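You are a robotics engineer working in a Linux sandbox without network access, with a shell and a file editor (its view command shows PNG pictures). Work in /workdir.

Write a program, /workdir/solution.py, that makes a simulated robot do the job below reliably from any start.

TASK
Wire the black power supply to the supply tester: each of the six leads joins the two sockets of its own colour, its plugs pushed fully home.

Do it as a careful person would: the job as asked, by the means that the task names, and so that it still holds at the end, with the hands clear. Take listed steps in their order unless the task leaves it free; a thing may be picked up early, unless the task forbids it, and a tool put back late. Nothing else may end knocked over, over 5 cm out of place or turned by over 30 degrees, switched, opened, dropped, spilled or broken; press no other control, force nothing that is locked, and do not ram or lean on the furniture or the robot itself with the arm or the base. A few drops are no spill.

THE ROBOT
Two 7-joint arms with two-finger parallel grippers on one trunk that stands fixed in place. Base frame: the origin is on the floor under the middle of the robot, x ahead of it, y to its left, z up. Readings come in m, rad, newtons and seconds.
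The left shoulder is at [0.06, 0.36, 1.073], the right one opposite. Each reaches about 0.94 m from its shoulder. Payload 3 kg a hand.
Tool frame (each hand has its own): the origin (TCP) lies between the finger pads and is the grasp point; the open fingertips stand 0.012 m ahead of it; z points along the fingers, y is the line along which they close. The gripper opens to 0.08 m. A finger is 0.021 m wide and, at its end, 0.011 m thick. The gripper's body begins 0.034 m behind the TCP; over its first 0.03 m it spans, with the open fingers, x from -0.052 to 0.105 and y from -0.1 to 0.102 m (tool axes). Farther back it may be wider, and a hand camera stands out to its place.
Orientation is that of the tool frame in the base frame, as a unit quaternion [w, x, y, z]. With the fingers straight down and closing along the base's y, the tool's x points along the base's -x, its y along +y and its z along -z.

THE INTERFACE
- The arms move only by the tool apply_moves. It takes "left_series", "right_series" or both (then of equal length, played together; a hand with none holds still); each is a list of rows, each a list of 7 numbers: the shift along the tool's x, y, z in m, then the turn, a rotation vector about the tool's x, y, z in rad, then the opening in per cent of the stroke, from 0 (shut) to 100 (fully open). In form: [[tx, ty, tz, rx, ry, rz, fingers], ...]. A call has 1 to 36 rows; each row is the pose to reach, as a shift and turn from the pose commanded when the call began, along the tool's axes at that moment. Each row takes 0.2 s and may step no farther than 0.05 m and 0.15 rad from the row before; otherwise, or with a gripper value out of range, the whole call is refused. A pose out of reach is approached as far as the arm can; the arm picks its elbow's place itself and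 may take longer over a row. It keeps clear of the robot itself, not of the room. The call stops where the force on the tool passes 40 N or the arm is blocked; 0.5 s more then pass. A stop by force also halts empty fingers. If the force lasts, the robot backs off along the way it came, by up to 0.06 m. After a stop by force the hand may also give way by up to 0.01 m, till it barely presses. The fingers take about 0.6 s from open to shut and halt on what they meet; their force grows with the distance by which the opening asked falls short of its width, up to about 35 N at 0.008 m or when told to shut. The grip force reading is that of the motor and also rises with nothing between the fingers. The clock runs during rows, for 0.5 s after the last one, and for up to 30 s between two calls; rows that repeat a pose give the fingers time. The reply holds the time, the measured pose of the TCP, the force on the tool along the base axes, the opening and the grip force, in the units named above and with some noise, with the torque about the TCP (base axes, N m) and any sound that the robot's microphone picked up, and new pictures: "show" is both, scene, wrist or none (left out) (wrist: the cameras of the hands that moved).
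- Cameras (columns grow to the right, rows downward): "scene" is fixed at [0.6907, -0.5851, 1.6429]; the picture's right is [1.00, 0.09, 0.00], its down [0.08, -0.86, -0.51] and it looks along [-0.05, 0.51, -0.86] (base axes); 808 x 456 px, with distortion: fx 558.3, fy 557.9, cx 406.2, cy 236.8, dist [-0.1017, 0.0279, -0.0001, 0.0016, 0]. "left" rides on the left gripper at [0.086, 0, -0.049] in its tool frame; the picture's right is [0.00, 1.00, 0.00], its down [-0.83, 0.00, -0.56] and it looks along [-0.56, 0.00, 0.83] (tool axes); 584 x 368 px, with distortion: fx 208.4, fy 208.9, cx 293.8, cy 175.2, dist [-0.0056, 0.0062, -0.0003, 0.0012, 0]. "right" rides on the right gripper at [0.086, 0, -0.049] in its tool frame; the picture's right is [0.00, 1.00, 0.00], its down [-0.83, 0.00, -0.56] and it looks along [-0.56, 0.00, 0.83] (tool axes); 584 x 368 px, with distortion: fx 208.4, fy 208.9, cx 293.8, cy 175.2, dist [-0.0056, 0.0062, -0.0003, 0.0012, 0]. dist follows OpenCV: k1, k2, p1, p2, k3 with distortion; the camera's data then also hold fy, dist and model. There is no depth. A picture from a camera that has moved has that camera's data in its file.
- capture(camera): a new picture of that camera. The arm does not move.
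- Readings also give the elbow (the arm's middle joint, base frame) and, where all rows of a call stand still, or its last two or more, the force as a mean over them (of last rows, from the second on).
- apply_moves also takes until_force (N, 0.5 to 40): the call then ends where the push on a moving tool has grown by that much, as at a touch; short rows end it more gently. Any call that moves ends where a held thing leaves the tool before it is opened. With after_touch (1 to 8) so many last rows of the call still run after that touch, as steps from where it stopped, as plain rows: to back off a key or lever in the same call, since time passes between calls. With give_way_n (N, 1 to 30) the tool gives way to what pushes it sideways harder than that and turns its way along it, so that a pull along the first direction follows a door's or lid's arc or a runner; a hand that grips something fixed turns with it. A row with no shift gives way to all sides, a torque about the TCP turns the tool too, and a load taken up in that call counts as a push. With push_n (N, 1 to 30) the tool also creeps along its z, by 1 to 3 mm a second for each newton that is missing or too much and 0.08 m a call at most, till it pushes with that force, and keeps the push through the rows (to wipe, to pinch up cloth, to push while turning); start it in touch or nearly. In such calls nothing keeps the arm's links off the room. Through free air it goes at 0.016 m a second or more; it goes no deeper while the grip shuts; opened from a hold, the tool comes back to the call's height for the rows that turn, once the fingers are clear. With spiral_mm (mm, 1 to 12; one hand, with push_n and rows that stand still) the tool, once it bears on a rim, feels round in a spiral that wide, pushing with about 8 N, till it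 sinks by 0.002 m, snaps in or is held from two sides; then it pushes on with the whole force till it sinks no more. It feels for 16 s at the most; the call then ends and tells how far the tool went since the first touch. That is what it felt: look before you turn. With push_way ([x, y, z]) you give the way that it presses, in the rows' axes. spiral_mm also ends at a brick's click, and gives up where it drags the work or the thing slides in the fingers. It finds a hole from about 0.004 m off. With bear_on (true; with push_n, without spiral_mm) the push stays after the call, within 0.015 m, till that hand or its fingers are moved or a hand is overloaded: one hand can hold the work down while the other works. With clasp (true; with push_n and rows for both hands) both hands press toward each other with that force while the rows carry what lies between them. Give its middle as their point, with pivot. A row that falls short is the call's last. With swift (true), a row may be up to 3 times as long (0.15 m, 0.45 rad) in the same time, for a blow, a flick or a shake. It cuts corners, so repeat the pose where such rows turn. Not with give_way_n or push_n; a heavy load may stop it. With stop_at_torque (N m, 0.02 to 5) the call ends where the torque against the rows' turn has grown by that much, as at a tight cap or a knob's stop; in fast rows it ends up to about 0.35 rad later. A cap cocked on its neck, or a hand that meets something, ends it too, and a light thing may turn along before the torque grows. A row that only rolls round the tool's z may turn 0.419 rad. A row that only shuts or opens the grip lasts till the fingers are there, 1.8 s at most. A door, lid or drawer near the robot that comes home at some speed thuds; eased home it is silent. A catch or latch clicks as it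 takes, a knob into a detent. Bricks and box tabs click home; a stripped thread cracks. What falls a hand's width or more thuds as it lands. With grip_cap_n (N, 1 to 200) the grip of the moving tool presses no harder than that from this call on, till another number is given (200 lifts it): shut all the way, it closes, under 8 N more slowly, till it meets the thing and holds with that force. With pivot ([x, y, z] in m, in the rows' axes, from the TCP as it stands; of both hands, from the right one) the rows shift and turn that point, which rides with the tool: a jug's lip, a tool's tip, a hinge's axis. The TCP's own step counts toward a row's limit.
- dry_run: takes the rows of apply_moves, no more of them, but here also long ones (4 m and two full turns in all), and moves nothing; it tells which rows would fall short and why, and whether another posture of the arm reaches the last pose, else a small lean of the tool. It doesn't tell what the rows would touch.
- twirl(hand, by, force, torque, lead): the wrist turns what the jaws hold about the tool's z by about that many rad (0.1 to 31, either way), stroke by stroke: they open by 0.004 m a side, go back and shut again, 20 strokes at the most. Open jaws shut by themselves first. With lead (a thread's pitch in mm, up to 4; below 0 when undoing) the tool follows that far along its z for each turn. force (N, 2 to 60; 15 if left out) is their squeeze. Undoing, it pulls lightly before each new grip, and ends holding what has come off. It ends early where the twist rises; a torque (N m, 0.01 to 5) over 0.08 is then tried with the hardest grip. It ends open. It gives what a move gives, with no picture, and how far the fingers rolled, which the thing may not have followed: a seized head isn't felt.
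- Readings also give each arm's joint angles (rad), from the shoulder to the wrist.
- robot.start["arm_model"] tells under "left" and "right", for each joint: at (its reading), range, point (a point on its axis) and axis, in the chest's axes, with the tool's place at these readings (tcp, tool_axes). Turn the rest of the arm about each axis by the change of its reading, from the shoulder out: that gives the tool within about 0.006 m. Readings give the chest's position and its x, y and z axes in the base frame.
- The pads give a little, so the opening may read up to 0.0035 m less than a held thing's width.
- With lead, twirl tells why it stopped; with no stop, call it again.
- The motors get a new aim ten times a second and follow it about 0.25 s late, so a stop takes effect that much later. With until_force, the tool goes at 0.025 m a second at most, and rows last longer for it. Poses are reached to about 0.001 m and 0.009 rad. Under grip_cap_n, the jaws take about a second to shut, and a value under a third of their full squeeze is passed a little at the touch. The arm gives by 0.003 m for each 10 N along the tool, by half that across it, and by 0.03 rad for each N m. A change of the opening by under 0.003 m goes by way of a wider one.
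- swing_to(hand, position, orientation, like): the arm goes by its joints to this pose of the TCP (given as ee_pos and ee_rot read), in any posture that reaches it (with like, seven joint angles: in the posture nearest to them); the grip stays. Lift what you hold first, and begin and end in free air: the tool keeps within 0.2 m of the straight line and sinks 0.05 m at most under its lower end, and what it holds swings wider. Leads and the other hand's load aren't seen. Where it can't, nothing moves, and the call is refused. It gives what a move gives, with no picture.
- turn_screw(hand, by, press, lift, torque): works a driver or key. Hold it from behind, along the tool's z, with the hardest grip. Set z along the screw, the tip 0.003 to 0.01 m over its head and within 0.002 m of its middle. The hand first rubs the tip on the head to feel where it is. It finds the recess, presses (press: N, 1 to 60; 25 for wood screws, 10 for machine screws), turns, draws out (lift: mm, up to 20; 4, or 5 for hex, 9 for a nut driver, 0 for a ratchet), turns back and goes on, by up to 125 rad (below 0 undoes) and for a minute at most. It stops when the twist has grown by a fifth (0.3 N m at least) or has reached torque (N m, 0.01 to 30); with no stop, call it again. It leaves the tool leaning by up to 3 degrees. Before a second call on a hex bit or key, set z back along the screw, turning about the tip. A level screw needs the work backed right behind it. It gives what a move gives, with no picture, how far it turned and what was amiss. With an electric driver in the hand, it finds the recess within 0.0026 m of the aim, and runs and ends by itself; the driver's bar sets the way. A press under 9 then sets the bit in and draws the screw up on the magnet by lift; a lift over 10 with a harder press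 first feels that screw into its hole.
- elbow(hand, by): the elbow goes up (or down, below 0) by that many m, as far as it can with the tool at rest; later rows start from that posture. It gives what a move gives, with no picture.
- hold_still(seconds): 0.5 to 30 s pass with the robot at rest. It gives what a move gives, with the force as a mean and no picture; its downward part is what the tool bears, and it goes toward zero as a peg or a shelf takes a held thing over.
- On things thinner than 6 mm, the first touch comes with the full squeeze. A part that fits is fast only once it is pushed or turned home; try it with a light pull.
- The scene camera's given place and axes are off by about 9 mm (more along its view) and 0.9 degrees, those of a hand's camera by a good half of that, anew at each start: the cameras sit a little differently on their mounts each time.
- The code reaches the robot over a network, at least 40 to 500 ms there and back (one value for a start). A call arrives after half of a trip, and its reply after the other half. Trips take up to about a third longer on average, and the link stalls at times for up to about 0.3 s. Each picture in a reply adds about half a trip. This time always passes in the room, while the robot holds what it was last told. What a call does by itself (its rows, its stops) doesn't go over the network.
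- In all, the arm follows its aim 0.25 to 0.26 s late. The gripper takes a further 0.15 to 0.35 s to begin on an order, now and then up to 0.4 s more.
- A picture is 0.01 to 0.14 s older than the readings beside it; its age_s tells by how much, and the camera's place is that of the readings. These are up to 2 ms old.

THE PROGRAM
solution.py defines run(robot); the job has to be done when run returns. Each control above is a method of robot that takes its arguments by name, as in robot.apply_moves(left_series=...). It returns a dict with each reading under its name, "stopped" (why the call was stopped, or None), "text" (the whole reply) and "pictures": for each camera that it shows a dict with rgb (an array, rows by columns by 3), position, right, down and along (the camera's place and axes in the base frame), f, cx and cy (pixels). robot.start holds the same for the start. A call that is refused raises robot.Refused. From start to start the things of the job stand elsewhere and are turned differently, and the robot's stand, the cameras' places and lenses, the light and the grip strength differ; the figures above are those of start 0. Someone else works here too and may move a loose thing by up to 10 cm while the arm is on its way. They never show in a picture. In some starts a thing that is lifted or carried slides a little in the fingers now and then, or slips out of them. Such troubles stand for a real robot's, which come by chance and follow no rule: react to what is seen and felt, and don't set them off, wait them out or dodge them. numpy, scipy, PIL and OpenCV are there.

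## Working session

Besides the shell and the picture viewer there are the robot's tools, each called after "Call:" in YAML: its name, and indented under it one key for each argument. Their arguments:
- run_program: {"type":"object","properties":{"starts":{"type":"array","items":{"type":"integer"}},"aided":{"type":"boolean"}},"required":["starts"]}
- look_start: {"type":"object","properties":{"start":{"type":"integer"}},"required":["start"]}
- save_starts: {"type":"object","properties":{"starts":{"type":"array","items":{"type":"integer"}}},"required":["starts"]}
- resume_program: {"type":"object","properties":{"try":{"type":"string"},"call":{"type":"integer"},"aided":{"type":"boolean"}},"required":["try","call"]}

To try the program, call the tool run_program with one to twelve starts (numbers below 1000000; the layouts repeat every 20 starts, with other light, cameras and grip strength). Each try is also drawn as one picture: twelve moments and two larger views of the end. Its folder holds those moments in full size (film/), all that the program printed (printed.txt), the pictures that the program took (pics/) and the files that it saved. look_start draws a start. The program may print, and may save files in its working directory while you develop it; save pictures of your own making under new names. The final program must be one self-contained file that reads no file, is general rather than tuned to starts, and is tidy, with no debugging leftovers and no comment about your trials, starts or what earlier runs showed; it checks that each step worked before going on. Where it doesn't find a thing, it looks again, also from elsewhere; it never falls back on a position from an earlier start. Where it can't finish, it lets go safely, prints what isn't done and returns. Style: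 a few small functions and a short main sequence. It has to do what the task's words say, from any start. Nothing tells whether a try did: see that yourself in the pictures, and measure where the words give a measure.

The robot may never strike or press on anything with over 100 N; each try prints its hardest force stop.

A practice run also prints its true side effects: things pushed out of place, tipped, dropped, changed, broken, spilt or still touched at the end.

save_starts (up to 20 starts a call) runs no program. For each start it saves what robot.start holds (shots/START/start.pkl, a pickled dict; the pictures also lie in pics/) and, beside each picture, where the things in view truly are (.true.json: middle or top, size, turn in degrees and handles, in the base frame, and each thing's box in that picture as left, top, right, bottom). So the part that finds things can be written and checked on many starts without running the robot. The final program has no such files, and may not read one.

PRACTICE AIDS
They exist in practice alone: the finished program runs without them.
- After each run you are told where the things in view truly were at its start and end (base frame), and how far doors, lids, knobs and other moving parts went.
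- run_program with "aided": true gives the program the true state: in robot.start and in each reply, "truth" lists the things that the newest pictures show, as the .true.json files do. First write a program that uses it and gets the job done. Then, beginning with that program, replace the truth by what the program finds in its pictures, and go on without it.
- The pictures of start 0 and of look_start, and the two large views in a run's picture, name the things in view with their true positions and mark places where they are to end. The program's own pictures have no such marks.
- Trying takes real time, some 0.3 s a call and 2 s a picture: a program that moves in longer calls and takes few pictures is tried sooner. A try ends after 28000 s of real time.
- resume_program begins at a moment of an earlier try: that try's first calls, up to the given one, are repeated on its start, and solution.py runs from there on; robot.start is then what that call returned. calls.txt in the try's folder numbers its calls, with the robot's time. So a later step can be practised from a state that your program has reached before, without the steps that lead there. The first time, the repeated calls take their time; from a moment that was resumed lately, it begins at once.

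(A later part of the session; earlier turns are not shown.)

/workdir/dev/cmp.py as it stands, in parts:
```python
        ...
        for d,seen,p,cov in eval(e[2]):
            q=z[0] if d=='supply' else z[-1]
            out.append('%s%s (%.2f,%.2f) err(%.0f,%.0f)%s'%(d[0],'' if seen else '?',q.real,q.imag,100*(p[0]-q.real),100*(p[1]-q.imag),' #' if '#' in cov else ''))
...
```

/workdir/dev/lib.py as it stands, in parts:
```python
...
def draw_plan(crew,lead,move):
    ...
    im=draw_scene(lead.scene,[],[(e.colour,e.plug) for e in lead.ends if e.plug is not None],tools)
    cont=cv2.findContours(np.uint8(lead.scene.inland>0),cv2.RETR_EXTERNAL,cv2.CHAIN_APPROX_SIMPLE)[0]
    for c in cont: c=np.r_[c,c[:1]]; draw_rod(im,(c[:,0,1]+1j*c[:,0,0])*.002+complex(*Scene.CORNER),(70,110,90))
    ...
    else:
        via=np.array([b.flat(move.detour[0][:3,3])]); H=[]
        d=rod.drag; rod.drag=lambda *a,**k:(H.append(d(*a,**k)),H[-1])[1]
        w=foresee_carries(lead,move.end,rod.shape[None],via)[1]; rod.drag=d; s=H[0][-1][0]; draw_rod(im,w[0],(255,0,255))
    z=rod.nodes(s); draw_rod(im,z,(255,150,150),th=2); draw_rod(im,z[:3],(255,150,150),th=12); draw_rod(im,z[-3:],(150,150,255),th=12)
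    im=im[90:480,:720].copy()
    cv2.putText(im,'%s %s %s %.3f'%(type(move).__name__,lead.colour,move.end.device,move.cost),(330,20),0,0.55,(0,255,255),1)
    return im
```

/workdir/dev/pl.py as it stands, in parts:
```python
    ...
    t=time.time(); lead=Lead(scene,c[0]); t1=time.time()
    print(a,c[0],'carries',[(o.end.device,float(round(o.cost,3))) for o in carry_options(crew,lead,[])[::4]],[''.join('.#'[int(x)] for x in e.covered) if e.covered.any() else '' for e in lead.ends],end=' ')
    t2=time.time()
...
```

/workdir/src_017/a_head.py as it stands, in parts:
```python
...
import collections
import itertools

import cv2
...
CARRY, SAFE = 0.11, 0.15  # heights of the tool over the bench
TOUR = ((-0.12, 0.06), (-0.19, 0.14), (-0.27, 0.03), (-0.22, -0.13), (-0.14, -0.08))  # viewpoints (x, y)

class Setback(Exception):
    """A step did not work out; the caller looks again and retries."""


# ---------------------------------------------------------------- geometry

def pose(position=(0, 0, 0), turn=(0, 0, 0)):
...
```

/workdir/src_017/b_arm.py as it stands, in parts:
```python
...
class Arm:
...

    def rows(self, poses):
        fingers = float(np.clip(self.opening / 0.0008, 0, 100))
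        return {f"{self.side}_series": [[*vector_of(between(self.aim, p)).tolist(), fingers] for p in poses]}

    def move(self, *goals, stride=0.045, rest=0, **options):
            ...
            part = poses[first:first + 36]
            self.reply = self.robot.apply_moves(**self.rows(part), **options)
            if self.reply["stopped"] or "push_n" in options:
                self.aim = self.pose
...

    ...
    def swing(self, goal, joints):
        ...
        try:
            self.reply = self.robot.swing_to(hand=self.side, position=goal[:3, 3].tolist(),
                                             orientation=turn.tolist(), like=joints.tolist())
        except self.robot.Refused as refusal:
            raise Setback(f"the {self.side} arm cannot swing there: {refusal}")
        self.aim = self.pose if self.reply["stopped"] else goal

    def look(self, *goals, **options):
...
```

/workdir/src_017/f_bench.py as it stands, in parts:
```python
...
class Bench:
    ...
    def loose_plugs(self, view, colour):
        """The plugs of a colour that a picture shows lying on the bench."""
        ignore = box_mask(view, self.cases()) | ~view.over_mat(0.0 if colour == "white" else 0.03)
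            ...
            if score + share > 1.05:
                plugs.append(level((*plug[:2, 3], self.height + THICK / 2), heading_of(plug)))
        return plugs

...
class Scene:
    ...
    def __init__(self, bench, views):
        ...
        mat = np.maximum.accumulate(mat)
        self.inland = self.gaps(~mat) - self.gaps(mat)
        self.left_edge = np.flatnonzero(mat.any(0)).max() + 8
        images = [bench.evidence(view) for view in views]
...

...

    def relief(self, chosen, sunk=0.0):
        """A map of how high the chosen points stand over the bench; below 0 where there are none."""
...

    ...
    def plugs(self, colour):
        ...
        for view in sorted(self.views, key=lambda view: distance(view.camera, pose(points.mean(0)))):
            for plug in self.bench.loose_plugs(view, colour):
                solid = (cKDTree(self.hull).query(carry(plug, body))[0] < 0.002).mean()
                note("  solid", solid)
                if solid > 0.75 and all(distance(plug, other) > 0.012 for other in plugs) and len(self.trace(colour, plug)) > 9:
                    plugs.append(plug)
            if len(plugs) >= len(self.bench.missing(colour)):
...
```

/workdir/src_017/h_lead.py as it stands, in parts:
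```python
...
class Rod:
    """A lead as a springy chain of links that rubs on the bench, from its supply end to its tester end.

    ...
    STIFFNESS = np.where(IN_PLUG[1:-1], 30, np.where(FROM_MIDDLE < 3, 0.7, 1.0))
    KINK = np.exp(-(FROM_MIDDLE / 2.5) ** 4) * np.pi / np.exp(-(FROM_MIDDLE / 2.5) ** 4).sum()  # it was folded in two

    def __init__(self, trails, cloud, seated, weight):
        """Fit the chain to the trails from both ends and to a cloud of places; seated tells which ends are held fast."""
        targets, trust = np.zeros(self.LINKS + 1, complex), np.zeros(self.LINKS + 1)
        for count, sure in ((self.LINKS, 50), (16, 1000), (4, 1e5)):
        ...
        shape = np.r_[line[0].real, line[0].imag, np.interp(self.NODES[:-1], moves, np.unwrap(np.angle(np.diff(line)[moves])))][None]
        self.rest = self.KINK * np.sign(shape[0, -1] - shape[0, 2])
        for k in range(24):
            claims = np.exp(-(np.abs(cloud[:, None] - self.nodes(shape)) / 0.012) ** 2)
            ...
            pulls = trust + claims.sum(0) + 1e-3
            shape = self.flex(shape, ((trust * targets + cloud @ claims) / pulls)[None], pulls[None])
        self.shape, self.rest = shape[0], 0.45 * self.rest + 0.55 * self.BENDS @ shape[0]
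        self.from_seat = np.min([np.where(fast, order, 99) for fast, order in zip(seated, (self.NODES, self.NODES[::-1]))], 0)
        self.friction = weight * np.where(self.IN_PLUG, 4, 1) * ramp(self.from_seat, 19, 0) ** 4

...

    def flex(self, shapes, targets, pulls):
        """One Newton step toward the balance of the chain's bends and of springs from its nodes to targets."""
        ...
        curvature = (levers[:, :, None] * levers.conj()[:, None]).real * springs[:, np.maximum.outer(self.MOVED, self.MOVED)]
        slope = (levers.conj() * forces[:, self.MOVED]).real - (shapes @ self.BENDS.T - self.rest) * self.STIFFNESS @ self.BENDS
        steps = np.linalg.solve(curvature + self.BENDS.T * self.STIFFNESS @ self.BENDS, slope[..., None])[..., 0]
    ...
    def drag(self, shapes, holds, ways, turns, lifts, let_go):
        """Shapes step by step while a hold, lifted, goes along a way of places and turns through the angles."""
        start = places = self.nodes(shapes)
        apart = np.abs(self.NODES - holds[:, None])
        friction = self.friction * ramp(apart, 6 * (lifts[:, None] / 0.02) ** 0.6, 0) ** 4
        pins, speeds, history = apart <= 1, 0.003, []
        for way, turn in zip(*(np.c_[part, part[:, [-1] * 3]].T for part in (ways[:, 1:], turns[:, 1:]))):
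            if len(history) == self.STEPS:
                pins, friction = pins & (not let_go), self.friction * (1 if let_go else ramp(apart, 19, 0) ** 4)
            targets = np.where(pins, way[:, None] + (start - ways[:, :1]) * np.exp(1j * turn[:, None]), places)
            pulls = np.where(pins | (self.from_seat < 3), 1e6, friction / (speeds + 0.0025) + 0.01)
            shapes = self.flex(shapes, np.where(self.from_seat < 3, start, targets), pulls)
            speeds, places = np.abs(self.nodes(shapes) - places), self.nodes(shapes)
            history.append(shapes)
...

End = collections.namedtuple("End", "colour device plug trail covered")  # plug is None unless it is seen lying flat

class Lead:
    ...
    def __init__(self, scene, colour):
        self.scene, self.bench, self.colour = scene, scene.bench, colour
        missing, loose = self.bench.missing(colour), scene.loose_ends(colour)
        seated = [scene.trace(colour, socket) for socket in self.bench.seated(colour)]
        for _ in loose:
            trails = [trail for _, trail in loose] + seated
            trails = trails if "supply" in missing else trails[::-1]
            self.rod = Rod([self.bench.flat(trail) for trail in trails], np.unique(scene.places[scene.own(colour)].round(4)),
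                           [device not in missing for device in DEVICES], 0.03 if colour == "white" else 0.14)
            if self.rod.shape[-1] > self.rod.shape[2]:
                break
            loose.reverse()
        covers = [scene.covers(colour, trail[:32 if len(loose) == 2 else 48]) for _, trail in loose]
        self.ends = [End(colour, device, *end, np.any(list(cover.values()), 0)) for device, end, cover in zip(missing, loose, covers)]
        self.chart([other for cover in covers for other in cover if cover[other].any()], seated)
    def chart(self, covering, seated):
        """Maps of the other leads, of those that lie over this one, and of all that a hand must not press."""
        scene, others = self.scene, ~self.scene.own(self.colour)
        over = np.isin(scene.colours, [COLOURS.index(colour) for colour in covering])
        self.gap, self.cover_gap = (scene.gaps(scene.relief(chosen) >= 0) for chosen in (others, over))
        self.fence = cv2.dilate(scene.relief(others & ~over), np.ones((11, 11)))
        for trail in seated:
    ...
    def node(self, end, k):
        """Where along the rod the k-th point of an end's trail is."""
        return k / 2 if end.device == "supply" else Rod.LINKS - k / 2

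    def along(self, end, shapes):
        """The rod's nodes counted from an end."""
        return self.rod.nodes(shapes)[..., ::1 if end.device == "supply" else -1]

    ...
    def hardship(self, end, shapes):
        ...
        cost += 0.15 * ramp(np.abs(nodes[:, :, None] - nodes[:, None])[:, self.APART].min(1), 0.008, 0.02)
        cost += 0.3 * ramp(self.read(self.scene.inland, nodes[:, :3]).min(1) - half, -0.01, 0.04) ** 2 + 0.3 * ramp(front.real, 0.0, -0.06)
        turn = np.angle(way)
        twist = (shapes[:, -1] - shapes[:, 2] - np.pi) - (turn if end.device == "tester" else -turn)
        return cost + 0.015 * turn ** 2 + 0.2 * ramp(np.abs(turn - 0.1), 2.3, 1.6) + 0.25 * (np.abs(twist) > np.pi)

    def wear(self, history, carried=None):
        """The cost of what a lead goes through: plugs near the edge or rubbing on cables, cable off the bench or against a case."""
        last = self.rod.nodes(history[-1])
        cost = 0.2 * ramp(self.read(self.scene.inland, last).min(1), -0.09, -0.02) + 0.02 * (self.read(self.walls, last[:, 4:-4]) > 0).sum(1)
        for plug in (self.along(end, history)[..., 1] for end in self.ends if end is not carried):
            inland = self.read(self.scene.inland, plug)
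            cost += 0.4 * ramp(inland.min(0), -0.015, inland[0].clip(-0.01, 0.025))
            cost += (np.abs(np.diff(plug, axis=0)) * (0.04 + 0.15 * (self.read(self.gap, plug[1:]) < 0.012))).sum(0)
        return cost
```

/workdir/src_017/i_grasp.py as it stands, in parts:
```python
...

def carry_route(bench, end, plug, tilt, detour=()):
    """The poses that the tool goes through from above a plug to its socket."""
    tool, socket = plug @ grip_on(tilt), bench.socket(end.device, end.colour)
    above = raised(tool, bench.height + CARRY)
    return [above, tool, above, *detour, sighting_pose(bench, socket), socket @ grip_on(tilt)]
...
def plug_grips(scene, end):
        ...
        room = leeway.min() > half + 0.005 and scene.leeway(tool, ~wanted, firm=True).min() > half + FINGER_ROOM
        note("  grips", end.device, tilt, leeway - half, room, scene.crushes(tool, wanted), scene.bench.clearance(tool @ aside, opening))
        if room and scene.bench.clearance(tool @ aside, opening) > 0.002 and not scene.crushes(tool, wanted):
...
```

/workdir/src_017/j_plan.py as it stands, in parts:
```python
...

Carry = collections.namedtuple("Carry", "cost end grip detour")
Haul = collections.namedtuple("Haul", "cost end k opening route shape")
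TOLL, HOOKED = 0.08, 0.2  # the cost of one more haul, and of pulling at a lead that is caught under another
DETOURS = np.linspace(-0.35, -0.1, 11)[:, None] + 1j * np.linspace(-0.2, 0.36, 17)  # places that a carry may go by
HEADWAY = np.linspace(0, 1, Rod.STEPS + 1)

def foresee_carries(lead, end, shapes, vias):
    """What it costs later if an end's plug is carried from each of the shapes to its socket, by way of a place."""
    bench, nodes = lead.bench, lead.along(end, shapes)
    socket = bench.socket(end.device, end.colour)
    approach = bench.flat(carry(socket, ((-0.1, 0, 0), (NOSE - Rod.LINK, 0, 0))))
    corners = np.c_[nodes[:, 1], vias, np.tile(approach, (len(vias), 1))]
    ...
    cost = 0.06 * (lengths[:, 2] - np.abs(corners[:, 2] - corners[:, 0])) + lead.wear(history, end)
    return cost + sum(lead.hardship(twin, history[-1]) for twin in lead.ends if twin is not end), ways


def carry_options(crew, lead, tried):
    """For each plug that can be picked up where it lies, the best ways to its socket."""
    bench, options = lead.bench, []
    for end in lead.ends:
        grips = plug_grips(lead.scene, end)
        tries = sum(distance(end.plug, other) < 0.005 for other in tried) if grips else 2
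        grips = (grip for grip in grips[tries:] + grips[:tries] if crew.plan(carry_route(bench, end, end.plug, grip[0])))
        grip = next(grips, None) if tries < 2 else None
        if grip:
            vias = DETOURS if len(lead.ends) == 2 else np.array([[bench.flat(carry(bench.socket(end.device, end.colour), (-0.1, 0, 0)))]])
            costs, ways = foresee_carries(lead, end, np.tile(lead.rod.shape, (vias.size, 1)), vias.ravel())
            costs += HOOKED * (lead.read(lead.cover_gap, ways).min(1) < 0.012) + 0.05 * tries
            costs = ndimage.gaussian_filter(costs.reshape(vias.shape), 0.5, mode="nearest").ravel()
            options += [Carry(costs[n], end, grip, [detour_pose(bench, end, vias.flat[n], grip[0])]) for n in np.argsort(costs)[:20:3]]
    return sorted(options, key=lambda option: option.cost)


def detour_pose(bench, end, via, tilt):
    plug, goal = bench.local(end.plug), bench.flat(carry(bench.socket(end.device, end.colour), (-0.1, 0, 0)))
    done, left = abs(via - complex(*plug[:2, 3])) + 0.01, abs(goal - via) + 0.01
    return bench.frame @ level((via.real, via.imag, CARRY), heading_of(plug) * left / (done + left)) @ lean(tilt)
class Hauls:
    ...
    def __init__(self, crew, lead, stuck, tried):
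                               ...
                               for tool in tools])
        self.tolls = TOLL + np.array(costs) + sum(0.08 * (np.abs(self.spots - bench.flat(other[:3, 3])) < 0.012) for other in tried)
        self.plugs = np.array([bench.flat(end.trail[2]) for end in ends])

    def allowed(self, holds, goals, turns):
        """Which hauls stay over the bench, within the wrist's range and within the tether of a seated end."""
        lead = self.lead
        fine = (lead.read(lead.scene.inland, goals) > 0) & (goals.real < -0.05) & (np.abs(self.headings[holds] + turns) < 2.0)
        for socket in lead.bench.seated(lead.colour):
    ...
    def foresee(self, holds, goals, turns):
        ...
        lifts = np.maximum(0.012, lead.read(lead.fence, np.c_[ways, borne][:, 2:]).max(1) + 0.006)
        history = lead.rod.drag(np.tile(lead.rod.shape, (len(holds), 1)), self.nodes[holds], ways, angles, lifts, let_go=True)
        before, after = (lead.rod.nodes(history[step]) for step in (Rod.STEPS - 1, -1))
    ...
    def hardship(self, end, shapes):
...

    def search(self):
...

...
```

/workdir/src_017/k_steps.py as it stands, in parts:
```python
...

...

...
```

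```bash
cd /workdir; python3 - <<'E'
import re
def edit(f,*pairs):
    s=open('src/'+f).read()
    for a,b in pairs:
        assert s.count(a)==1,(f,a,s.count(a))
        s=s.replace(a,b)
    open('src/'+f,'w').write(s)
edit('a_head.py',
("""TOUR = ((-0.12, 0.06), (-0.19, 0.14), (-0.27, 0.03), (-0.22, -0.13), (-0.14, -0.08))  # viewpoints (x, y)""",
 """TOUR = ((-0.13, 0.06, 15), (-0.19, 0.14, 30), (-0.3, 0.03, 30), (-0.22, -0.13, 20), (-0.14, -0.08, 15))  # x, y, tilt"""),
('''    """A step did not work out; the caller looks again and retries."""
''','''    """A step did not work out; the caller looks again and retries."""


TROUBLE = (Setback, ValueError, IndexError)  # the last two arise where pictures show too little to compute with
'''))
edit('b_arm.py',
("""            self.reply = self.robot.apply_moves(**self.rows(part), **options)
""","""            self.order("apply_moves", **self.rows(part), **options)
"""),
("""        try:
            self.reply = self.robot.swing_to(hand=self.side, position=goal[:3, 3].tolist(),
                                             orientation=turn.tolist(), like=joints.tolist())
        except self.robot.Refused as refusal:
            raise Setback(f"the {self.side} arm cannot swing there: {refusal}")
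""","""        self.order("swing_to", hand=self.side, position=goal[:3, 3].tolist(), orientation=turn.tolist(), like=joints.tolist())
"""),
("""    def rows(self, poses):
""","""    def order(self, control, **arguments):
        try:
            self.reply = getattr(self.robot, control)(**arguments)
        except self.robot.Refused as refusal:
            raise Setback(f"the {self.side} arm refused a move: {refusal}")

    def rows(self, poses):
"""))
edit('f_bench.py',
('''"""The plugs of a colour that a picture shows lying on the bench."""''','''"""The plugs of a colour that a picture shows lying on the bench, each with how clearly (up to 2)."""'''),
("plugs.append(level((*plug[:2, 3], self.height + THICK / 2), heading_of(plug)))","plugs.append((level((*plug[:2, 3], self.height + THICK / 2), heading_of(plug)), score + share))"),
("            for plug in self.bench.loose_plugs(view, colour):","            for plug, clarity in self.bench.loose_plugs(view, colour):"),
("""                if solid > 0.75 and all(distance(plug, other) > 0.012 for other in plugs) and len(self.trace(colour, plug)) > 9:
""","""                fresh = all(distance(plug, other) > 0.012 for other in plugs)
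                if solid > 0.75 and fresh and (clarity > 1.55 or len(self.trace(colour, plug)) > 9):
"""),
("        self.inland = self.gaps(~mat) - self.gaps(mat)\n","        self.shore = self.gaps(~mat) - self.gaps(mat)\n"),
("""    def relief(self, chosen, sunk=0.0):""",'''    def inland(self, places):
        """How far places are within the mat's edge."""
        return self.shore[self.cells(places)] + np.minimum(0, places.real - self.CORNER[0])

    def relief(self, chosen, sunk=0.0):'''))
edit('h_lead.py',
("that rubs on the bench, from its supply end to its tester end.","that rubs on the bench; of a lead with one end home, that end is the last."),
("""    def __init__(self, trails, cloud, seated, weight):
        \"\"\"Fit the chain to the trails from both ends and to a cloud of places; seated tells which ends are held fast.\"\"\"
""","""    GUESSES = np.array([(1.0, 0.55), (0.5, 0.3), (2.0, 0.7)])  # friction and the share of its bends that it keeps

    def __init__(self, trails, cloud, tethered, weight):
        \"\"\"Fit the chain to the trails from both ends and to a cloud of places.\"\"\"
"""),
("# it was folded in two\n\n","# it was folded in two\n"),
("        self.rest = self.KINK * np.sign(shape[0, -1] - shape[0, 2])\n","        kink = self.KINK * np.sign(shape[0, -1] - shape[0, 2])\n"),
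("[None], pulls[None])\n        self.shape, self.rest = shape[0], 0.45 * self.rest + 0.55 * self.BENDS @ shape[0]\n        self.from_seat = np.min([np.where(fast, order, 99) for fast, order in zip(seated, (self.NODES, self.NODES[::-1]))], 0)\n",
 "[None], pulls[None], kink)\n        self.shape, self.rests = shape[0], kink + self.GUESSES[:, 1:] * (self.BENDS @ shape[0] - kink)\n        self.from_seat = np.where(tethered, self.NODES[::-1], 99)\n"),
("def flex(self, shapes, targets, pulls):","def flex(self, shapes, targets, pulls, rest):"),
("(shapes @ self.BENDS.T - self.rest) * self.STIFFNESS","(shapes @ self.BENDS.T - rest) * self.STIFFNESS"),
('''goes along a way of places and turns through the angles."""
        start = places = self.nodes(shapes)
        apart = np.abs(self.NODES - holds[:, None])
        friction = self.friction * ramp(''','''goes along a way of places and turns through the angles.

        The rows take the guesses at the lead's make in turn.
        """
        start = places = self.nodes(shapes)
        apart, guess = np.abs(self.NODES - holds[:, None]), np.arange(len(shapes)) % len(self.GUESSES)
        lying = self.friction * self.GUESSES[guess, :1]
        friction = lying * ramp('''),
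("pins & (not let_go), self.friction * (1 if","pins & (not let_go), lying * (1 if"),
("start, targets), pulls)\n","start, targets), pulls, self.rests[guess])\n"),
('''End = collections.namedtuple("End", "colour device plug trail covered")''','''def averaged(foresee, *columns):
    """The mean outcomes of each row of arguments over all guesses at a lead's make, and the shapes for each guess."""
    count = len(Rod.GUESSES)
    *outcomes, shapes = foresee(*(np.repeat(column, count, 0) for column in columns))
    return *(outcome.reshape(-1, count, *outcome.shape[1:]).mean(1) for outcome in outcomes), shapes


End = collections.namedtuple("End", "colour first plug trail covered")'''),
("""        missing, loose = self.bench.missing(colour), scene.loose_ends(colour)
        seated = [scene.trace(colour, socket) for socket in self.bench.seated(colour)]
        for _ in loose:
            trails = [trail for _, trail in loose] + seated
            trails = trails if "supply" in missing else trails[::-1]
            self.rod = Rod([self.bench.flat(trail) for trail in trails], np.unique(scene.places[scene.own(colour)].round(4)),
                           [device not in missing for device in DEVICES], 0.03 if colour == "white" else 0.14)
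            if self.rod.shape[-1] > self.rod.shape[2]:
                break
            loose.reverse()
""","""        loose, seated = scene.loose_ends(colour), [scene.trace(colour, socket) for socket in self.bench.seated(colour)]
        trails = [self.bench.flat(trail) for trail in [trail for _, trail in loose] + seated]
        self.rod = Rod(trails, np.unique(scene.places[scene.own(colour)].round(4)), bool(seated), 0.03 if colour == "white" else 0.14)
"""),
("""[End(colour, device, *end, np.any(list(cover.values()), 0)) for device, end, cover in zip(missing, loose, covers)]""",
 """[End(colour, first, *end, np.any(list(cover.values()), 0)) for first, end, cover in zip((True, False), loose, covers)]"""),
('''"""Maps of the other leads, of those that lie over this one, and of all that a hand must not press."""''','''"""Maps of the other leads, of the loose ones, of those over this one, and of all that a hand must not press."""'''),
("""        self.gap, self.cover_gap = (scene.gaps(scene.relief(chosen) >= 0) for chosen in (others, over))
""","""        loose = others & np.isin(scene.colours, [k for k, colour in enumerate(COLOURS) if self.bench.missing(colour)])
        self.gap, self.loose_gap, self.cover_gap = (scene.gaps(scene.relief(chosen) >= 0) for chosen in (others, loose, over))
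"""),
("""return k / 2 if end.device == "supply" else""","return k / 2 if end.first else"),
("""[..., ::1 if end.device == "supply" else -1]""","[..., ::1 if end.first else -1]"),
("ramp(self.read(self.scene.inland, nodes[:, :3]).min(1) - half, -0.01, 0.04)","ramp(self.scene.inland(nodes[:, :3]).min(1) - half, -0.01, 0.04)"),
("""        twist = (shapes[:, -1] - shapes[:, 2] - np.pi) - (turn if end.device == "tester" else -turn)
        return cost + 0.015 * turn ** 2 + 0.2 * ramp(np.abs(turn - 0.1), 2.3, 1.6) + 0.25 * (np.abs(twist) > np.pi)
""","""        return cost + 0.015 * turn ** 2 + 0.2 * ramp(np.abs(turn - 0.1), 2.3, 1.6)
"""),
("""        last = self.rod.nodes(history[-1])
        cost = 0.2 * ramp(self.read(self.scene.inland, last).min(1), -0.09, -0.02) + 0.02 * (self.read(self.walls, last[:, 4:-4]) > 0).sum(1)
        for plug in (self.along(end, history)[..., 1] for end in self.ends if end is not carried):
            inland = self.read(self.scene.inland, plug)
            cost += 0.4 * ramp(inland.min(0), -0.015, inland[0].clip(-0.01, 0.025))
            cost += (np.abs(np.diff(plug, axis=0)) * (0.04 + 0.15 * (self.read(self.gap, plug[1:]) < 0.012))).sum(0)
        return cost
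""","""        nodes = self.rod.nodes(history[3::4])
        inland = self.scene.inland(nodes).min(2)
        cost = 0.1 * ramp(inland[-1], -0.06, 0.005) + 0.25 * ramp(inland.min(0), -0.1, -0.02)
        cost += 0.02 * (self.read(self.walls, nodes[-1, :, 4:-4]) > 0).sum(1)
        for plug in (self.along(end, history)[..., 1] for end in self.ends if end is not carried):
            inland = self.scene.inland(plug)
            cost += 0.6 * ramp(inland.min(0), np.minimum(inland[0], 0.01) - 0.025, np.minimum(inland[0], 0.06)) ** 2
            rubbing = 0.15 * (self.read(self.gap, plug[1:]) < 0.012) + 0.5 * (self.read(self.loose_gap, plug[1:]) < 0.012)
            cost += (np.abs(np.diff(plug, axis=0)) * (0.04 + rubbing)).sum(0)
        return cost
"""))
edit('i_grasp.py',
('''def carry_route(bench, end, plug, tilt, detour=()):
    """The poses that the tool goes through from above a plug to its socket."""
    tool, socket = plug @ grip_on(tilt), bench.socket(end.device, end.colour)
''','''def carry_route(bench, plug, socket, tilt, detour=()):
    """The poses that the tool goes through from above a plug to its socket."""
    tool = plug @ grip_on(tilt)
'''),
('note("  grips", end.device,','note("  grips", end.first,'))
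edit('j_plan.py',
('"cost end grip detour"','"cost end device grip detour"'),
("np.linspace(-0.35, -0.1, 11)[:, None] + 1j * np.linspace(-0.2, 0.36, 17)","np.linspace(-0.28, -0.1, 7)[:, None] + 1j * np.linspace(-0.2, 0.32, 14)"),
('''def foresee_carries(lead, end, shapes, vias):
    """What it costs later if an end's plug is carried from each of the shapes to its socket, by way of a place."""
    bench, nodes = lead.bench, lead.along(end, shapes)
    socket = bench.socket(end.device, end.colour)
''','''def foresee_carries(lead, end, socket, shapes, vias):
    """The cost of carrying an end's plug from each of the shapes to a socket by way of a place, and the shape it leaves."""
    bench, nodes = lead.bench, lead.along(end, shapes)
'''),
("""    return cost + sum(lead.hardship(twin, history[-1]) for twin in lead.ends if twin is not end), ways
""","""    cost += HOOKED * (lead.read(lead.cover_gap, ways).min(1) < 0.012) * (np.abs(shapes - lead.rod.shape).max(1) == 0)
    return cost + sum(lead.hardship(twin, history[-1]) for twin in lead.ends if twin is not end), history[-1]
"""),
('''the best ways to its socket."""
    bench, options = lead.bench, []
    for end in lead.ends:
        grips = plug_grips(lead.scene, end)
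        tries = sum(distance(end.plug, other) < 0.005 for other in tried) if grips else 2
        grips = (grip for grip in grips[tries:] + grips[:tries] if crew.plan(carry_route(bench, end, end.plug, grip[0])))
        grip = next(grips, None) if tries < 2 else None
        if grip:
            vias = DETOURS if len(lead.ends) == 2 else np.array([[bench.flat(carry(bench.socket(end.device, end.colour), (-0.1, 0, 0)))]])
            costs, ways = foresee_carries(lead, end, np.tile(lead.rod.shape, (vias.size, 1)), vias.ravel())
            costs += HOOKED * (lead.read(lead.cover_gap, ways).min(1) < 0.012) + 0.05 * tries
            costs = ndimage.gaussian_filter(costs.reshape(vias.shape), 0.5, mode="nearest").ravel()
            options += [Carry(costs[n], end, grip, [detour_pose(bench, end, vias.flat[n], grip[0])]) for n in np.argsort(costs)[:20:3]]
    return sorted(options, key=lambda option: option.cost)


def detour_pose(bench, end, via, tilt):
    plug, goal = bench.local(end.plug), bench.flat(carry(bench.socket(end.device, end.colour), (-0.1, 0, 0)))
''','''the best ways to each free socket of its colour."""
    bench, options = lead.bench, []
    for end, device in itertools.product(lead.ends, bench.missing(lead.colour)):
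        grips, socket = plug_grips(lead.scene, end), bench.socket(device, lead.colour)
        tries = sum(distance(end.plug, other) < 0.012 for other in tried) if grips else 0
        grips = (grip for grip in grips[tries:] + grips[:tries] if crew.plan(carry_route(bench, end.plug, socket, grip[0])))
        for grip in itertools.islice(grips, 1):
            vias = DETOURS if len(lead.ends) == 2 else np.array([[bench.flat(carry(socket, (-0.1, 0, 0)))]])
            costs = averaged(functools.partial(foresee_carries, lead, end, socket), np.tile(lead.rod.shape, (vias.size, 1)), vias.ravel())[0]
            costs = ndimage.gaussian_filter(costs.reshape(vias.shape), 0.5, mode="nearest").ravel() + 0.06 * tries ** 2
            options += [Carry(costs[n], end, device, grip, [detour_pose(bench, end.plug, socket, vias.flat[n], grip[0])])
                        for n in np.argsort(costs)[:20:3]]
    return sorted(options, key=lambda option: option.cost)


def detour_pose(bench, plug, socket, via, tilt):
    plug, goal = bench.local(plug), bench.flat(carry(socket, (-0.1, 0, 0)))
'''),
("sum(0.08 * (np.abs(self.spots - bench.flat(other[:3, 3])) < 0.012) for other in tried)","sum(0.12 * ramp(np.abs(self.spots - bench.flat(other[:3, 3])), 0.01, 0.04) for other in tried)"),
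("""        self.plugs = np.array([bench.flat(end.trail[2]) for end in ends])
""","""        self.plugs = np.array([bench.flat(end.trail[2]) for end in ends])
        self.twins = np.array([lead.along(end, lead.rod.shape)[-2] for end in ends])
"""),
("(lead.read(lead.scene.inland, goals) > 0)","(lead.scene.inland(goals) > 0.01)"),
("""        history = lead.rod.drag(np.tile""","""        nearest = np.abs(borne - self.twins[holds, None]).min(1)
        lifts = np.maximum(lifts, 0.03 * (nearest < np.minimum(0.03, np.abs(borne[:, 0] - self.twins[holds]) - 0.005)))
        history = lead.rod.drag(np.tile"""),
("- lead.rod.rest).max(1)","- lead.rod.rests[0]).max(1)"),
("""        return 2 * (cost + 0.15 * (end.device in self.stuck) * ramp(moved, 0.015, 0.04))
""","""        wanted = min(0.04 + 0.01 * len(self.tried), 0.1)
        return 2 * (cost + 0.15 * (end.first in self.stuck) * ramp(moved, 0.4 * wanted, wanted))
"""),
('''near the best: rows of hold, x, y and turn, and their outcomes."""''','''near the best: rows of hold, x, y and turn."""'''),
("""            found.append((rows, *self.foresee(*self.unpack(rows))))
            rows, costs, hardships, lifts, shapes = map(np.concatenate, zip(*found))
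            order = self.distinct(rows, np.argsort(costs + hardships.min(1) + 0.15 * hardships.max(1) * (len(self.lead.ends) - 1)), 60)
            best = rows[order], costs[order], hardships[order], lifts[order], shapes[order]
            rows = np.tile(rows[order[:25]], (40, 1)) + blur * random.normal(0, (1.5, 0.025, 0.025, 0.3), (40 * len(order[:25]), 4))
""","""            costs, hardships = averaged(self.foresee, *self.unpack(rows))[:2]
            found.append((rows, costs + hardships.min(1) + 0.15 * hardships.max(1) * (len(self.lead.ends) - 1)))
            rows, costs = map(np.concatenate, zip(*found))
            best = rows[self.distinct(rows, np.argsort(costs), 45)]
            rows = np.tile(best[:20], (40, 1))
            rows += blur * random.normal(0, (1.5, 0.025, 0.025, 0.3), rows.shape)
"""),
("((1200, 1), (500, 0.7), (400, 0.4), (300, 0))","((600, 1), (240, 0.7), (200, 0.4), (160, 0))"),
("""        rows, costs, hardships, lifts, shapes = self.search()
        for n, end in enumerate(lead.ends if len(lead.ends) == 2 and len(rows) else ()):
            vias = DETOURS[2::4, 3::4].ravel()
            later = foresee_carries(lead, end, np.repeat(shapes, len(vias), 0), np.tile(vias, len(shapes)))[0]
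            hardships[:, n] += np.sort(later.reshape(-1, len(vias)))[:, :2].mean(1)
        for hold, goal, turn, cost, lift, shape in zip(*self.unpack(rows), costs + hardships.min(1), lifts, shapes):
""","""        hauls, vias = self.unpack(self.search()), DETOURS[2::4, 2::4].ravel()
        costs, hardships, lifts, shapes = averaged(self.foresee, *hauls)
        for n, end in enumerate(lead.ends if len(lead.ends) == 2 else ()):
            socket = lead.bench.socket("tester", lead.colour)
            later = foresee_carries(lead, end, socket, np.tile(shapes, (len(vias), 1)), np.repeat(vias, len(shapes)))[0]
            hardships[:, n] += later.reshape(len(vias), len(costs), -1).min(0).mean(1)
        for hold, goal, turn, cost, lift, shape in zip(*hauls, costs + hardships.min(1), lifts, shapes[::len(Rod.GUESSES)]):
"""),
('''def feasible(crew, lead, haul):
    """Whether the hand stays clear of everything on a haul, and an arm can then carry a plug to its socket."""
''','''def unhindered(lead, haul):
    """Whether the hand stays clear of everything on a haul."""
'''),
("""    if any(bench.clearance(tool, 0.016) < 0.004 or scene.leeway(tool, ~own, firm=True).min() < FINGER_THICK
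           or scene.crushes(tool, own) for tool in sweep):
        return False
    for end in lead.ends:
""",'''    return all(bench.clearance(tool, 0.016) > 0.004 and scene.leeway(tool, ~own, firm=True).min() > FINGER_THICK
               and not scene.crushes(tool, own) for tool in sweep)


def leads_on(crew, lead, haul):
    """Whether an arm could carry a plug to its socket from where a haul leaves it."""
    bench = lead.bench
    for end, device in itertools.product(lead.ends, bench.missing(lead.colour)):
'''),
("carry_route(bench, end, plug, 30)","carry_route(bench, plug, bench.socket(device, lead.colour), 30)"),
("""    stuck = {end.device for end in lead.ends} - {option.end.device for option in carries if option.cost >= toll + 0.05}
    options = [option._replace(cost=option.cost + toll - TOLL) for option in Hauls(crew, lead, stuck, tried).options()]
    for option in sorted(options + [option for option in carries if option.cost >= toll + 0.05], key=lambda option: option.cost):
        if isinstance(option, Carry) or feasible(crew, lead, option):
            yield option
""","""    carries, last_resorts = [option for option in carries if option.cost >= toll + 0.05], []
    hauls = Hauls(crew, lead, {True, False} - {option.end.first for option in carries}, tried).options()
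    for option in sorted(carries + [haul._replace(cost=haul.cost + toll - TOLL) for haul in hauls], key=lambda option: option.cost):
        if isinstance(option, Carry):
            yield option
        elif unhindered(lead, option):
            if leads_on(crew, lead, option):
                yield option
            else:
                last_resorts.append(option)
    yield from last_resorts
"""))
edit('a_head.py',("import itertools\n","import functools\nimport itertools\n"))
edit('k_steps.py',
("@ lean(30) for x, side in TOUR]","@ lean(tilt) for x, side, tilt in TOUR]"),
('note("HAUL", end.colour, end.device, k,','note("HAUL", end.colour, k,'),
("    plug = min(bench.loose_plugs(arm.look(), colour), key=lambda other: distance(other, end.plug), default=None)\n",
 "    plugs = [plug for plug, _ in bench.loose_plugs(arm.look(), colour)]\n    plug = min(plugs, key=lambda other: distance(other, end.plug), default=None)\n"),
("    if share < 0.5:\n        raise Setback(f\"the {colour} plug sits","    if share < 0.25:\n        raise Setback(f\"the {colour} plug sits"),
("if np.linalg.norm(slide) > tolerance else held","if share > 0.5 and np.linalg.norm(slide) > tolerance else held"),
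('''def plug_in(arm, bench, end, held):
    """Carry a held plug to its socket, push it home and let go."""
    colour, device = end.colour, end.device
''','''def plug_in(arm, bench, device, colour, held):
    """Carry a held plug to its socket, push it home and let go."""
'''),
("""    bench, (_, end, grip, detour) = crew.bench, move
    arm = crew.approach(carry_route(bench, end, end.plug, grip[0], detour))
""","""    bench, (_, end, device, grip, detour) = crew.bench, move
    arm = crew.approach(carry_route(bench, end.plug, bench.socket(device, end.colour), grip[0], detour))
"""),
('note("PICK", end.colour, end.device,','note("PICK", end.colour, device,'),
("        plug_in(arm, bench, end, held)\n    except Setback:","        plug_in(arm, bench, device, end.colour, held)\n    except TROUBLE:"),
("[(end.device, end.plug is not None,","[(end.first, end.plug is not None,"),
("""        except Setback as setback:
            note("SETBACK", setback)""","""        except TROUBLE as setback:
            note("SETBACK", setback, "" if isinstance(setback, Setback) else _tb.format_exc()[-500:])"""))
s=open('dev/lib.py').read()
s=s.replace("np.uint8(lead.scene.inland>0)","np.uint8(lead.scene.shore>0)")
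a=s.index("        via=np.array([b.flat(move.detour"); c=s.index("    z=rod.nodes(s); draw_rod")
s=s[:a]+"""        via=b.flat(move.detour[0][:3,3]); so=b.socket(move.device,lead.colour)
        S=foresee_carries(lead,move.end,so,np.tile(rod.shape,(3,1)),np.full(3,via))[1]; s=S[0]
        for x in S[1:]: draw_rod(im,rod.nodes(x),(255,150,150))
        draw_rod(im,np.r_[b.flat(move.end.plug[:3,3]),via,b.flat(carry(so,(-.1,0,0)))],(255,0,255))
"""+s[c:]
s=s.replace("lead.colour,move.end.device,move.cost","lead.colour,getattr(move,'device',''),move.cost")
open('dev/lib.py','w').write(s)
s=open('dev/pl.py').read().replace("o.end.device","o.device[0]+str(int(o.end.first))").replace("[::4]","[::7]"); open('dev/pl.py','w').write(s)
s=open('dev/cmp.py').read().replace("q=z[0] if d=='supply' else z[-1]","q=min(z[0],z[-1],key=lambda q:abs(q-complex(*p)))").replace("d[0],''","'',''"); open('dev/cmp.py','w').write(s)
E
ls runs/*/log*.pkl; sed -n '/^class Hauls/,/self.ks, self/p' src/j_plan.py | head -14
```

```text
runs/002_start0/log.pkl
runs/003_start0/log.pkl
runs/004_start0/log.pkl
runs/005_start0/log.pkl
runs/005_start16/log.pkl
runs/006_start0/log.pkl
runs/007_start0/log.pkl
runs/007_start13/log.pkl
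runs/007_start5/log.pkl
runs/007_start8/log.pkl
runs/008_start5/log.pkl
runs/010_start0/log.pkl
runs/010_start5/log.pkl
runs/012_start18/log.pkl
runs/013_start18/log.pkl
runs/014_start18/log.pkl
runs/015_start18/log.pkl
runs/016_start18/log.pkl
runs/018_start9/log00.pkl
runs/018_start9/log01.pkl
class Hauls:
    """The holds on a lead's cable, and a search for where to take it by them."""

    def __init__(self, crew, lead, stuck, tried):
        self.lead, self.stuck, self.tried, bench = lead, stuck, tried, lead.bench
        holds = [(cost, end, k, tool, opening) for end in lead.ends for k in range(7, len(end.covered) - 2) if k <= SHORT or k % 2
                 for cost, tool, opening in sorted(itertools.islice(cable_holds(lead.scene, end, k), 6), key=lambda hold: hold[0])[:4]]
        self.holds = list(itertools.compress(holds, crew.reachable([hold[3] for hold in holds])))
        if not self.holds:
            raise Setback(f"the {lead.colour} lead offers no hold")
        costs, ends, ks, tools, _ = zip(*self.holds)
        self.ks, self.spots = np.array(ks), bench.flat([tool[:3, 3] for tool in tools])
```

```bash
cd /workdir; cat > dev/ed.py <<'E'
def edit(f,*pairs):
    s=open('/workdir/src/'+f).read()
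    for a,b in pairs:
        assert s.count(a)==1,(f,a,s.count(a))
        s=s.replace(a,b)
    open('/workdir/src/'+f,'w').write(s)
def between(f,a,b,new):
    s=open('/workdir/src/'+f).read(); i=s.index(a); j=s.index(b,i) if b else len(s)
    open('/workdir/src/'+f,'w').write(s[:i]+new+s[j:])
E
cd dev; python3 - <<'E'
from ed import *
between('j_plan.py','def foresee_carries','def carry_options','''def carry_ways(bench, nodes, socket, vias):
    """The places and turns that the plug at the head of each row of nodes goes through to a socket, by way of a place."""
    approach = bench.flat(carry(socket, ((-0.1, 0, 0), (NOSE - Rod.LINK, 0, 0))))
    corners = np.c_[nodes[:, 1], vias, np.tile(approach, (len(vias), 1))]
    lengths = np.c_[0 * vias.real, np.cumsum(np.abs(np.diff(corners)) + 0.01, 1)]
    turn = heading_of(bench.local(socket)) - np.angle(nodes[:, 0] - nodes[:, 1])
    ways = np.array([np.interp(HEADWAY * length[-1], length, row) for length, row in zip(lengths, corners)])
    return ways, turn[:, None] * np.minimum(1, HEADWAY * lengths[:, 3:] / lengths[:, 2:3])


def foresee_carries(lead, end, socket, shapes, vias):
    """The cost of carrying an end's plug from each of the shapes to a socket, and the shape that it leaves."""
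    ways, turns = carry_ways(lead.bench, lead.along(end, shapes), socket, vias)
    history = lead.rod.drag(shapes, np.full(len(vias), lead.node(end, 2)), ways, turns, np.full(len(vias), 0.1), let_go=False)
    cost = 0.06 * (np.abs(np.diff(ways)).sum(1) - np.abs(ways[:, -1] - ways[:, 0])) + lead.wear(history, end)
    return cost + sum(lead.hardship(twin, history[-1]) for twin in lead.ends if twin is not end), history[-1]


''')
edit('j_plan.py',
("""            costs = averaged(functools.partial(foresee_carries, lead, end, socket), np.tile(lead.rod.shape, (vias.size, 1)), vias.ravel())[0]
""","""            shapes = np.tile(lead.rod.shape, (vias.size, 1))
            costs = averaged(functools.partial(foresee_carries, lead, end, socket), shapes, vias.ravel())[0]
            ways = carry_ways(bench, lead.along(end, shapes), socket, vias.ravel())[0]
            costs += HOOKED * (lead.read(lead.cover_gap, ways).min(1) < 0.012)
"""))
between('j_plan.py','class Hauls:','        costs, ends, ks, tools, _','''def find_holds(crew, lead):
    """The pinches on a lead's cable that an arm reaches, as (cost, end, point of its trail, tool, opening)."""
    holds = [(cost, end, k, tool, opening) for end in lead.ends for k in range(7, len(end.covered) - 2) if k <= SHORT or k % 2
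             for cost, tool, opening in sorted(itertools.islice(cable_holds(lead.scene, end, k), 6), key=lambda hold: hold[0])[:4]]
    return list(itertools.compress(holds, crew.reachable([hold[3] for hold in holds])))


class Hauls:
    """A search for where to take a lead by a hold on its cable; stuck names the ends that cannot be picked up."""

    def __init__(self, lead, holds, stuck, tried):
        self.lead, self.holds, self.stuck, self.tried, bench = lead, holds, stuck, tried, lead.bench
''')
edit('j_plan.py',
("""    hauls = Hauls(crew, lead, {True, False} - {option.end.first for option in carries}, tried).options()
""","""    holds, stuck = find_holds(crew, lead), {True, False} - {option.end.first for option in carries}
    hauls = Hauls(lead, holds, stuck, tried).options() if holds else []
"""))
E
python3 pl.py 018_start9:0:green 018_start9:2:yellow 018_start9:3:yellow 018_start9:5:purple 018_start9:6:purple 018_start9:7:purple
```

```text
018_start9:0:green green carries [('t0', 0.083), ('s0', 0.325)] ['', ''] Carry 0.083  t 2.4 1.8
018_start9:2:yellow yellow carries [] ['', '#.#.##..........................'] Haul 0.261 12 t 2.6 11.4
018_start9:3:yellow yellow carries [('t0', 0.039), ('s0', 0.34), ('t1', 0.574), ('s1', 0.774)] ['', ''] Carry 0.039  t 1.3 3.1
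018_start9:5:purple purple carries [] ['......##........................', '......#.........................'] Haul 0.188 12 t 3.0 12.2
018_start9:6:purple purple carries [('s0', 0.212), ('t1', 0.339), ('s1', 0.683), ('t0', 0.721)] ['', ''] Carry 0.212  t 2.0 12.2
018_start9:7:purple purple carries [] ['.....#..........................................'] Haul 0.375 19 t 1.1 8.4
```

View /workdir/v/a.png

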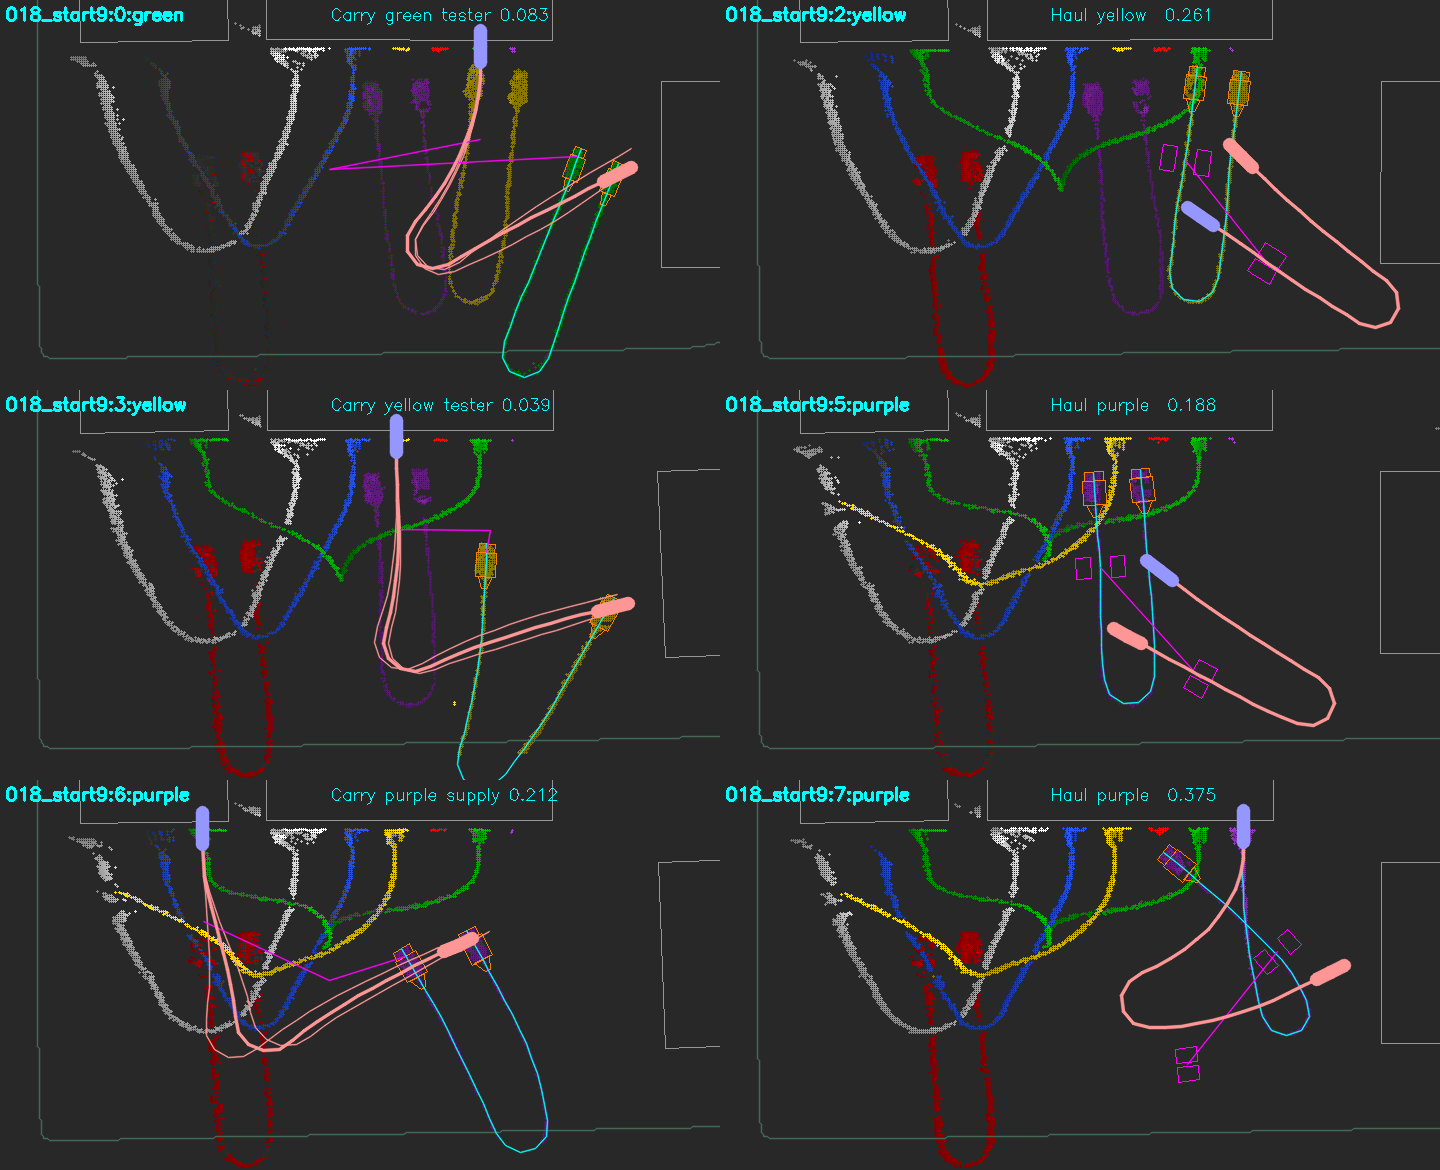

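```bash
cd /workdir/dev; python3 - <<'E'
from ed import *
edit('j_plan.py',
("""        for n, end in enumerate(lead.ends if len(lead.ends) == 2 else ()):
""","""        outcomes = lead.rod.nodes(shapes).reshape(len(costs), len(Rod.GUESSES), -1)
        costs += np.abs(outcomes - outcomes[:, :1]).max((1, 2))
        for n, end in enumerate(lead.ends if len(lead.ends) == 2 else ()):
"""))
E
python3 pl.py 018_start9:2:yellow 018_start9:5:purple 018_start9:9:red 010_start5:2 && cd .. && dev/mk
```

```text
018_start9:2:yellow yellow carries [] ['', '#.#.##..........................'] Haul 0.27 12 t 2.6 9.6
018_start9:5:purple purple carries [] ['......##........................', '......#.........................'] Haul 0.197 12 t 2.9 9.9
018_start9:9:red red carries [] ['.....#.##...#...................', ''] Haul 0.329 21 t 6.6 11.8
010_start5:2 blue carries [('t0', 0.606), ('s0', 0.642)] ['', ''] Haul 0.515 10 t 2.0 13.2
```

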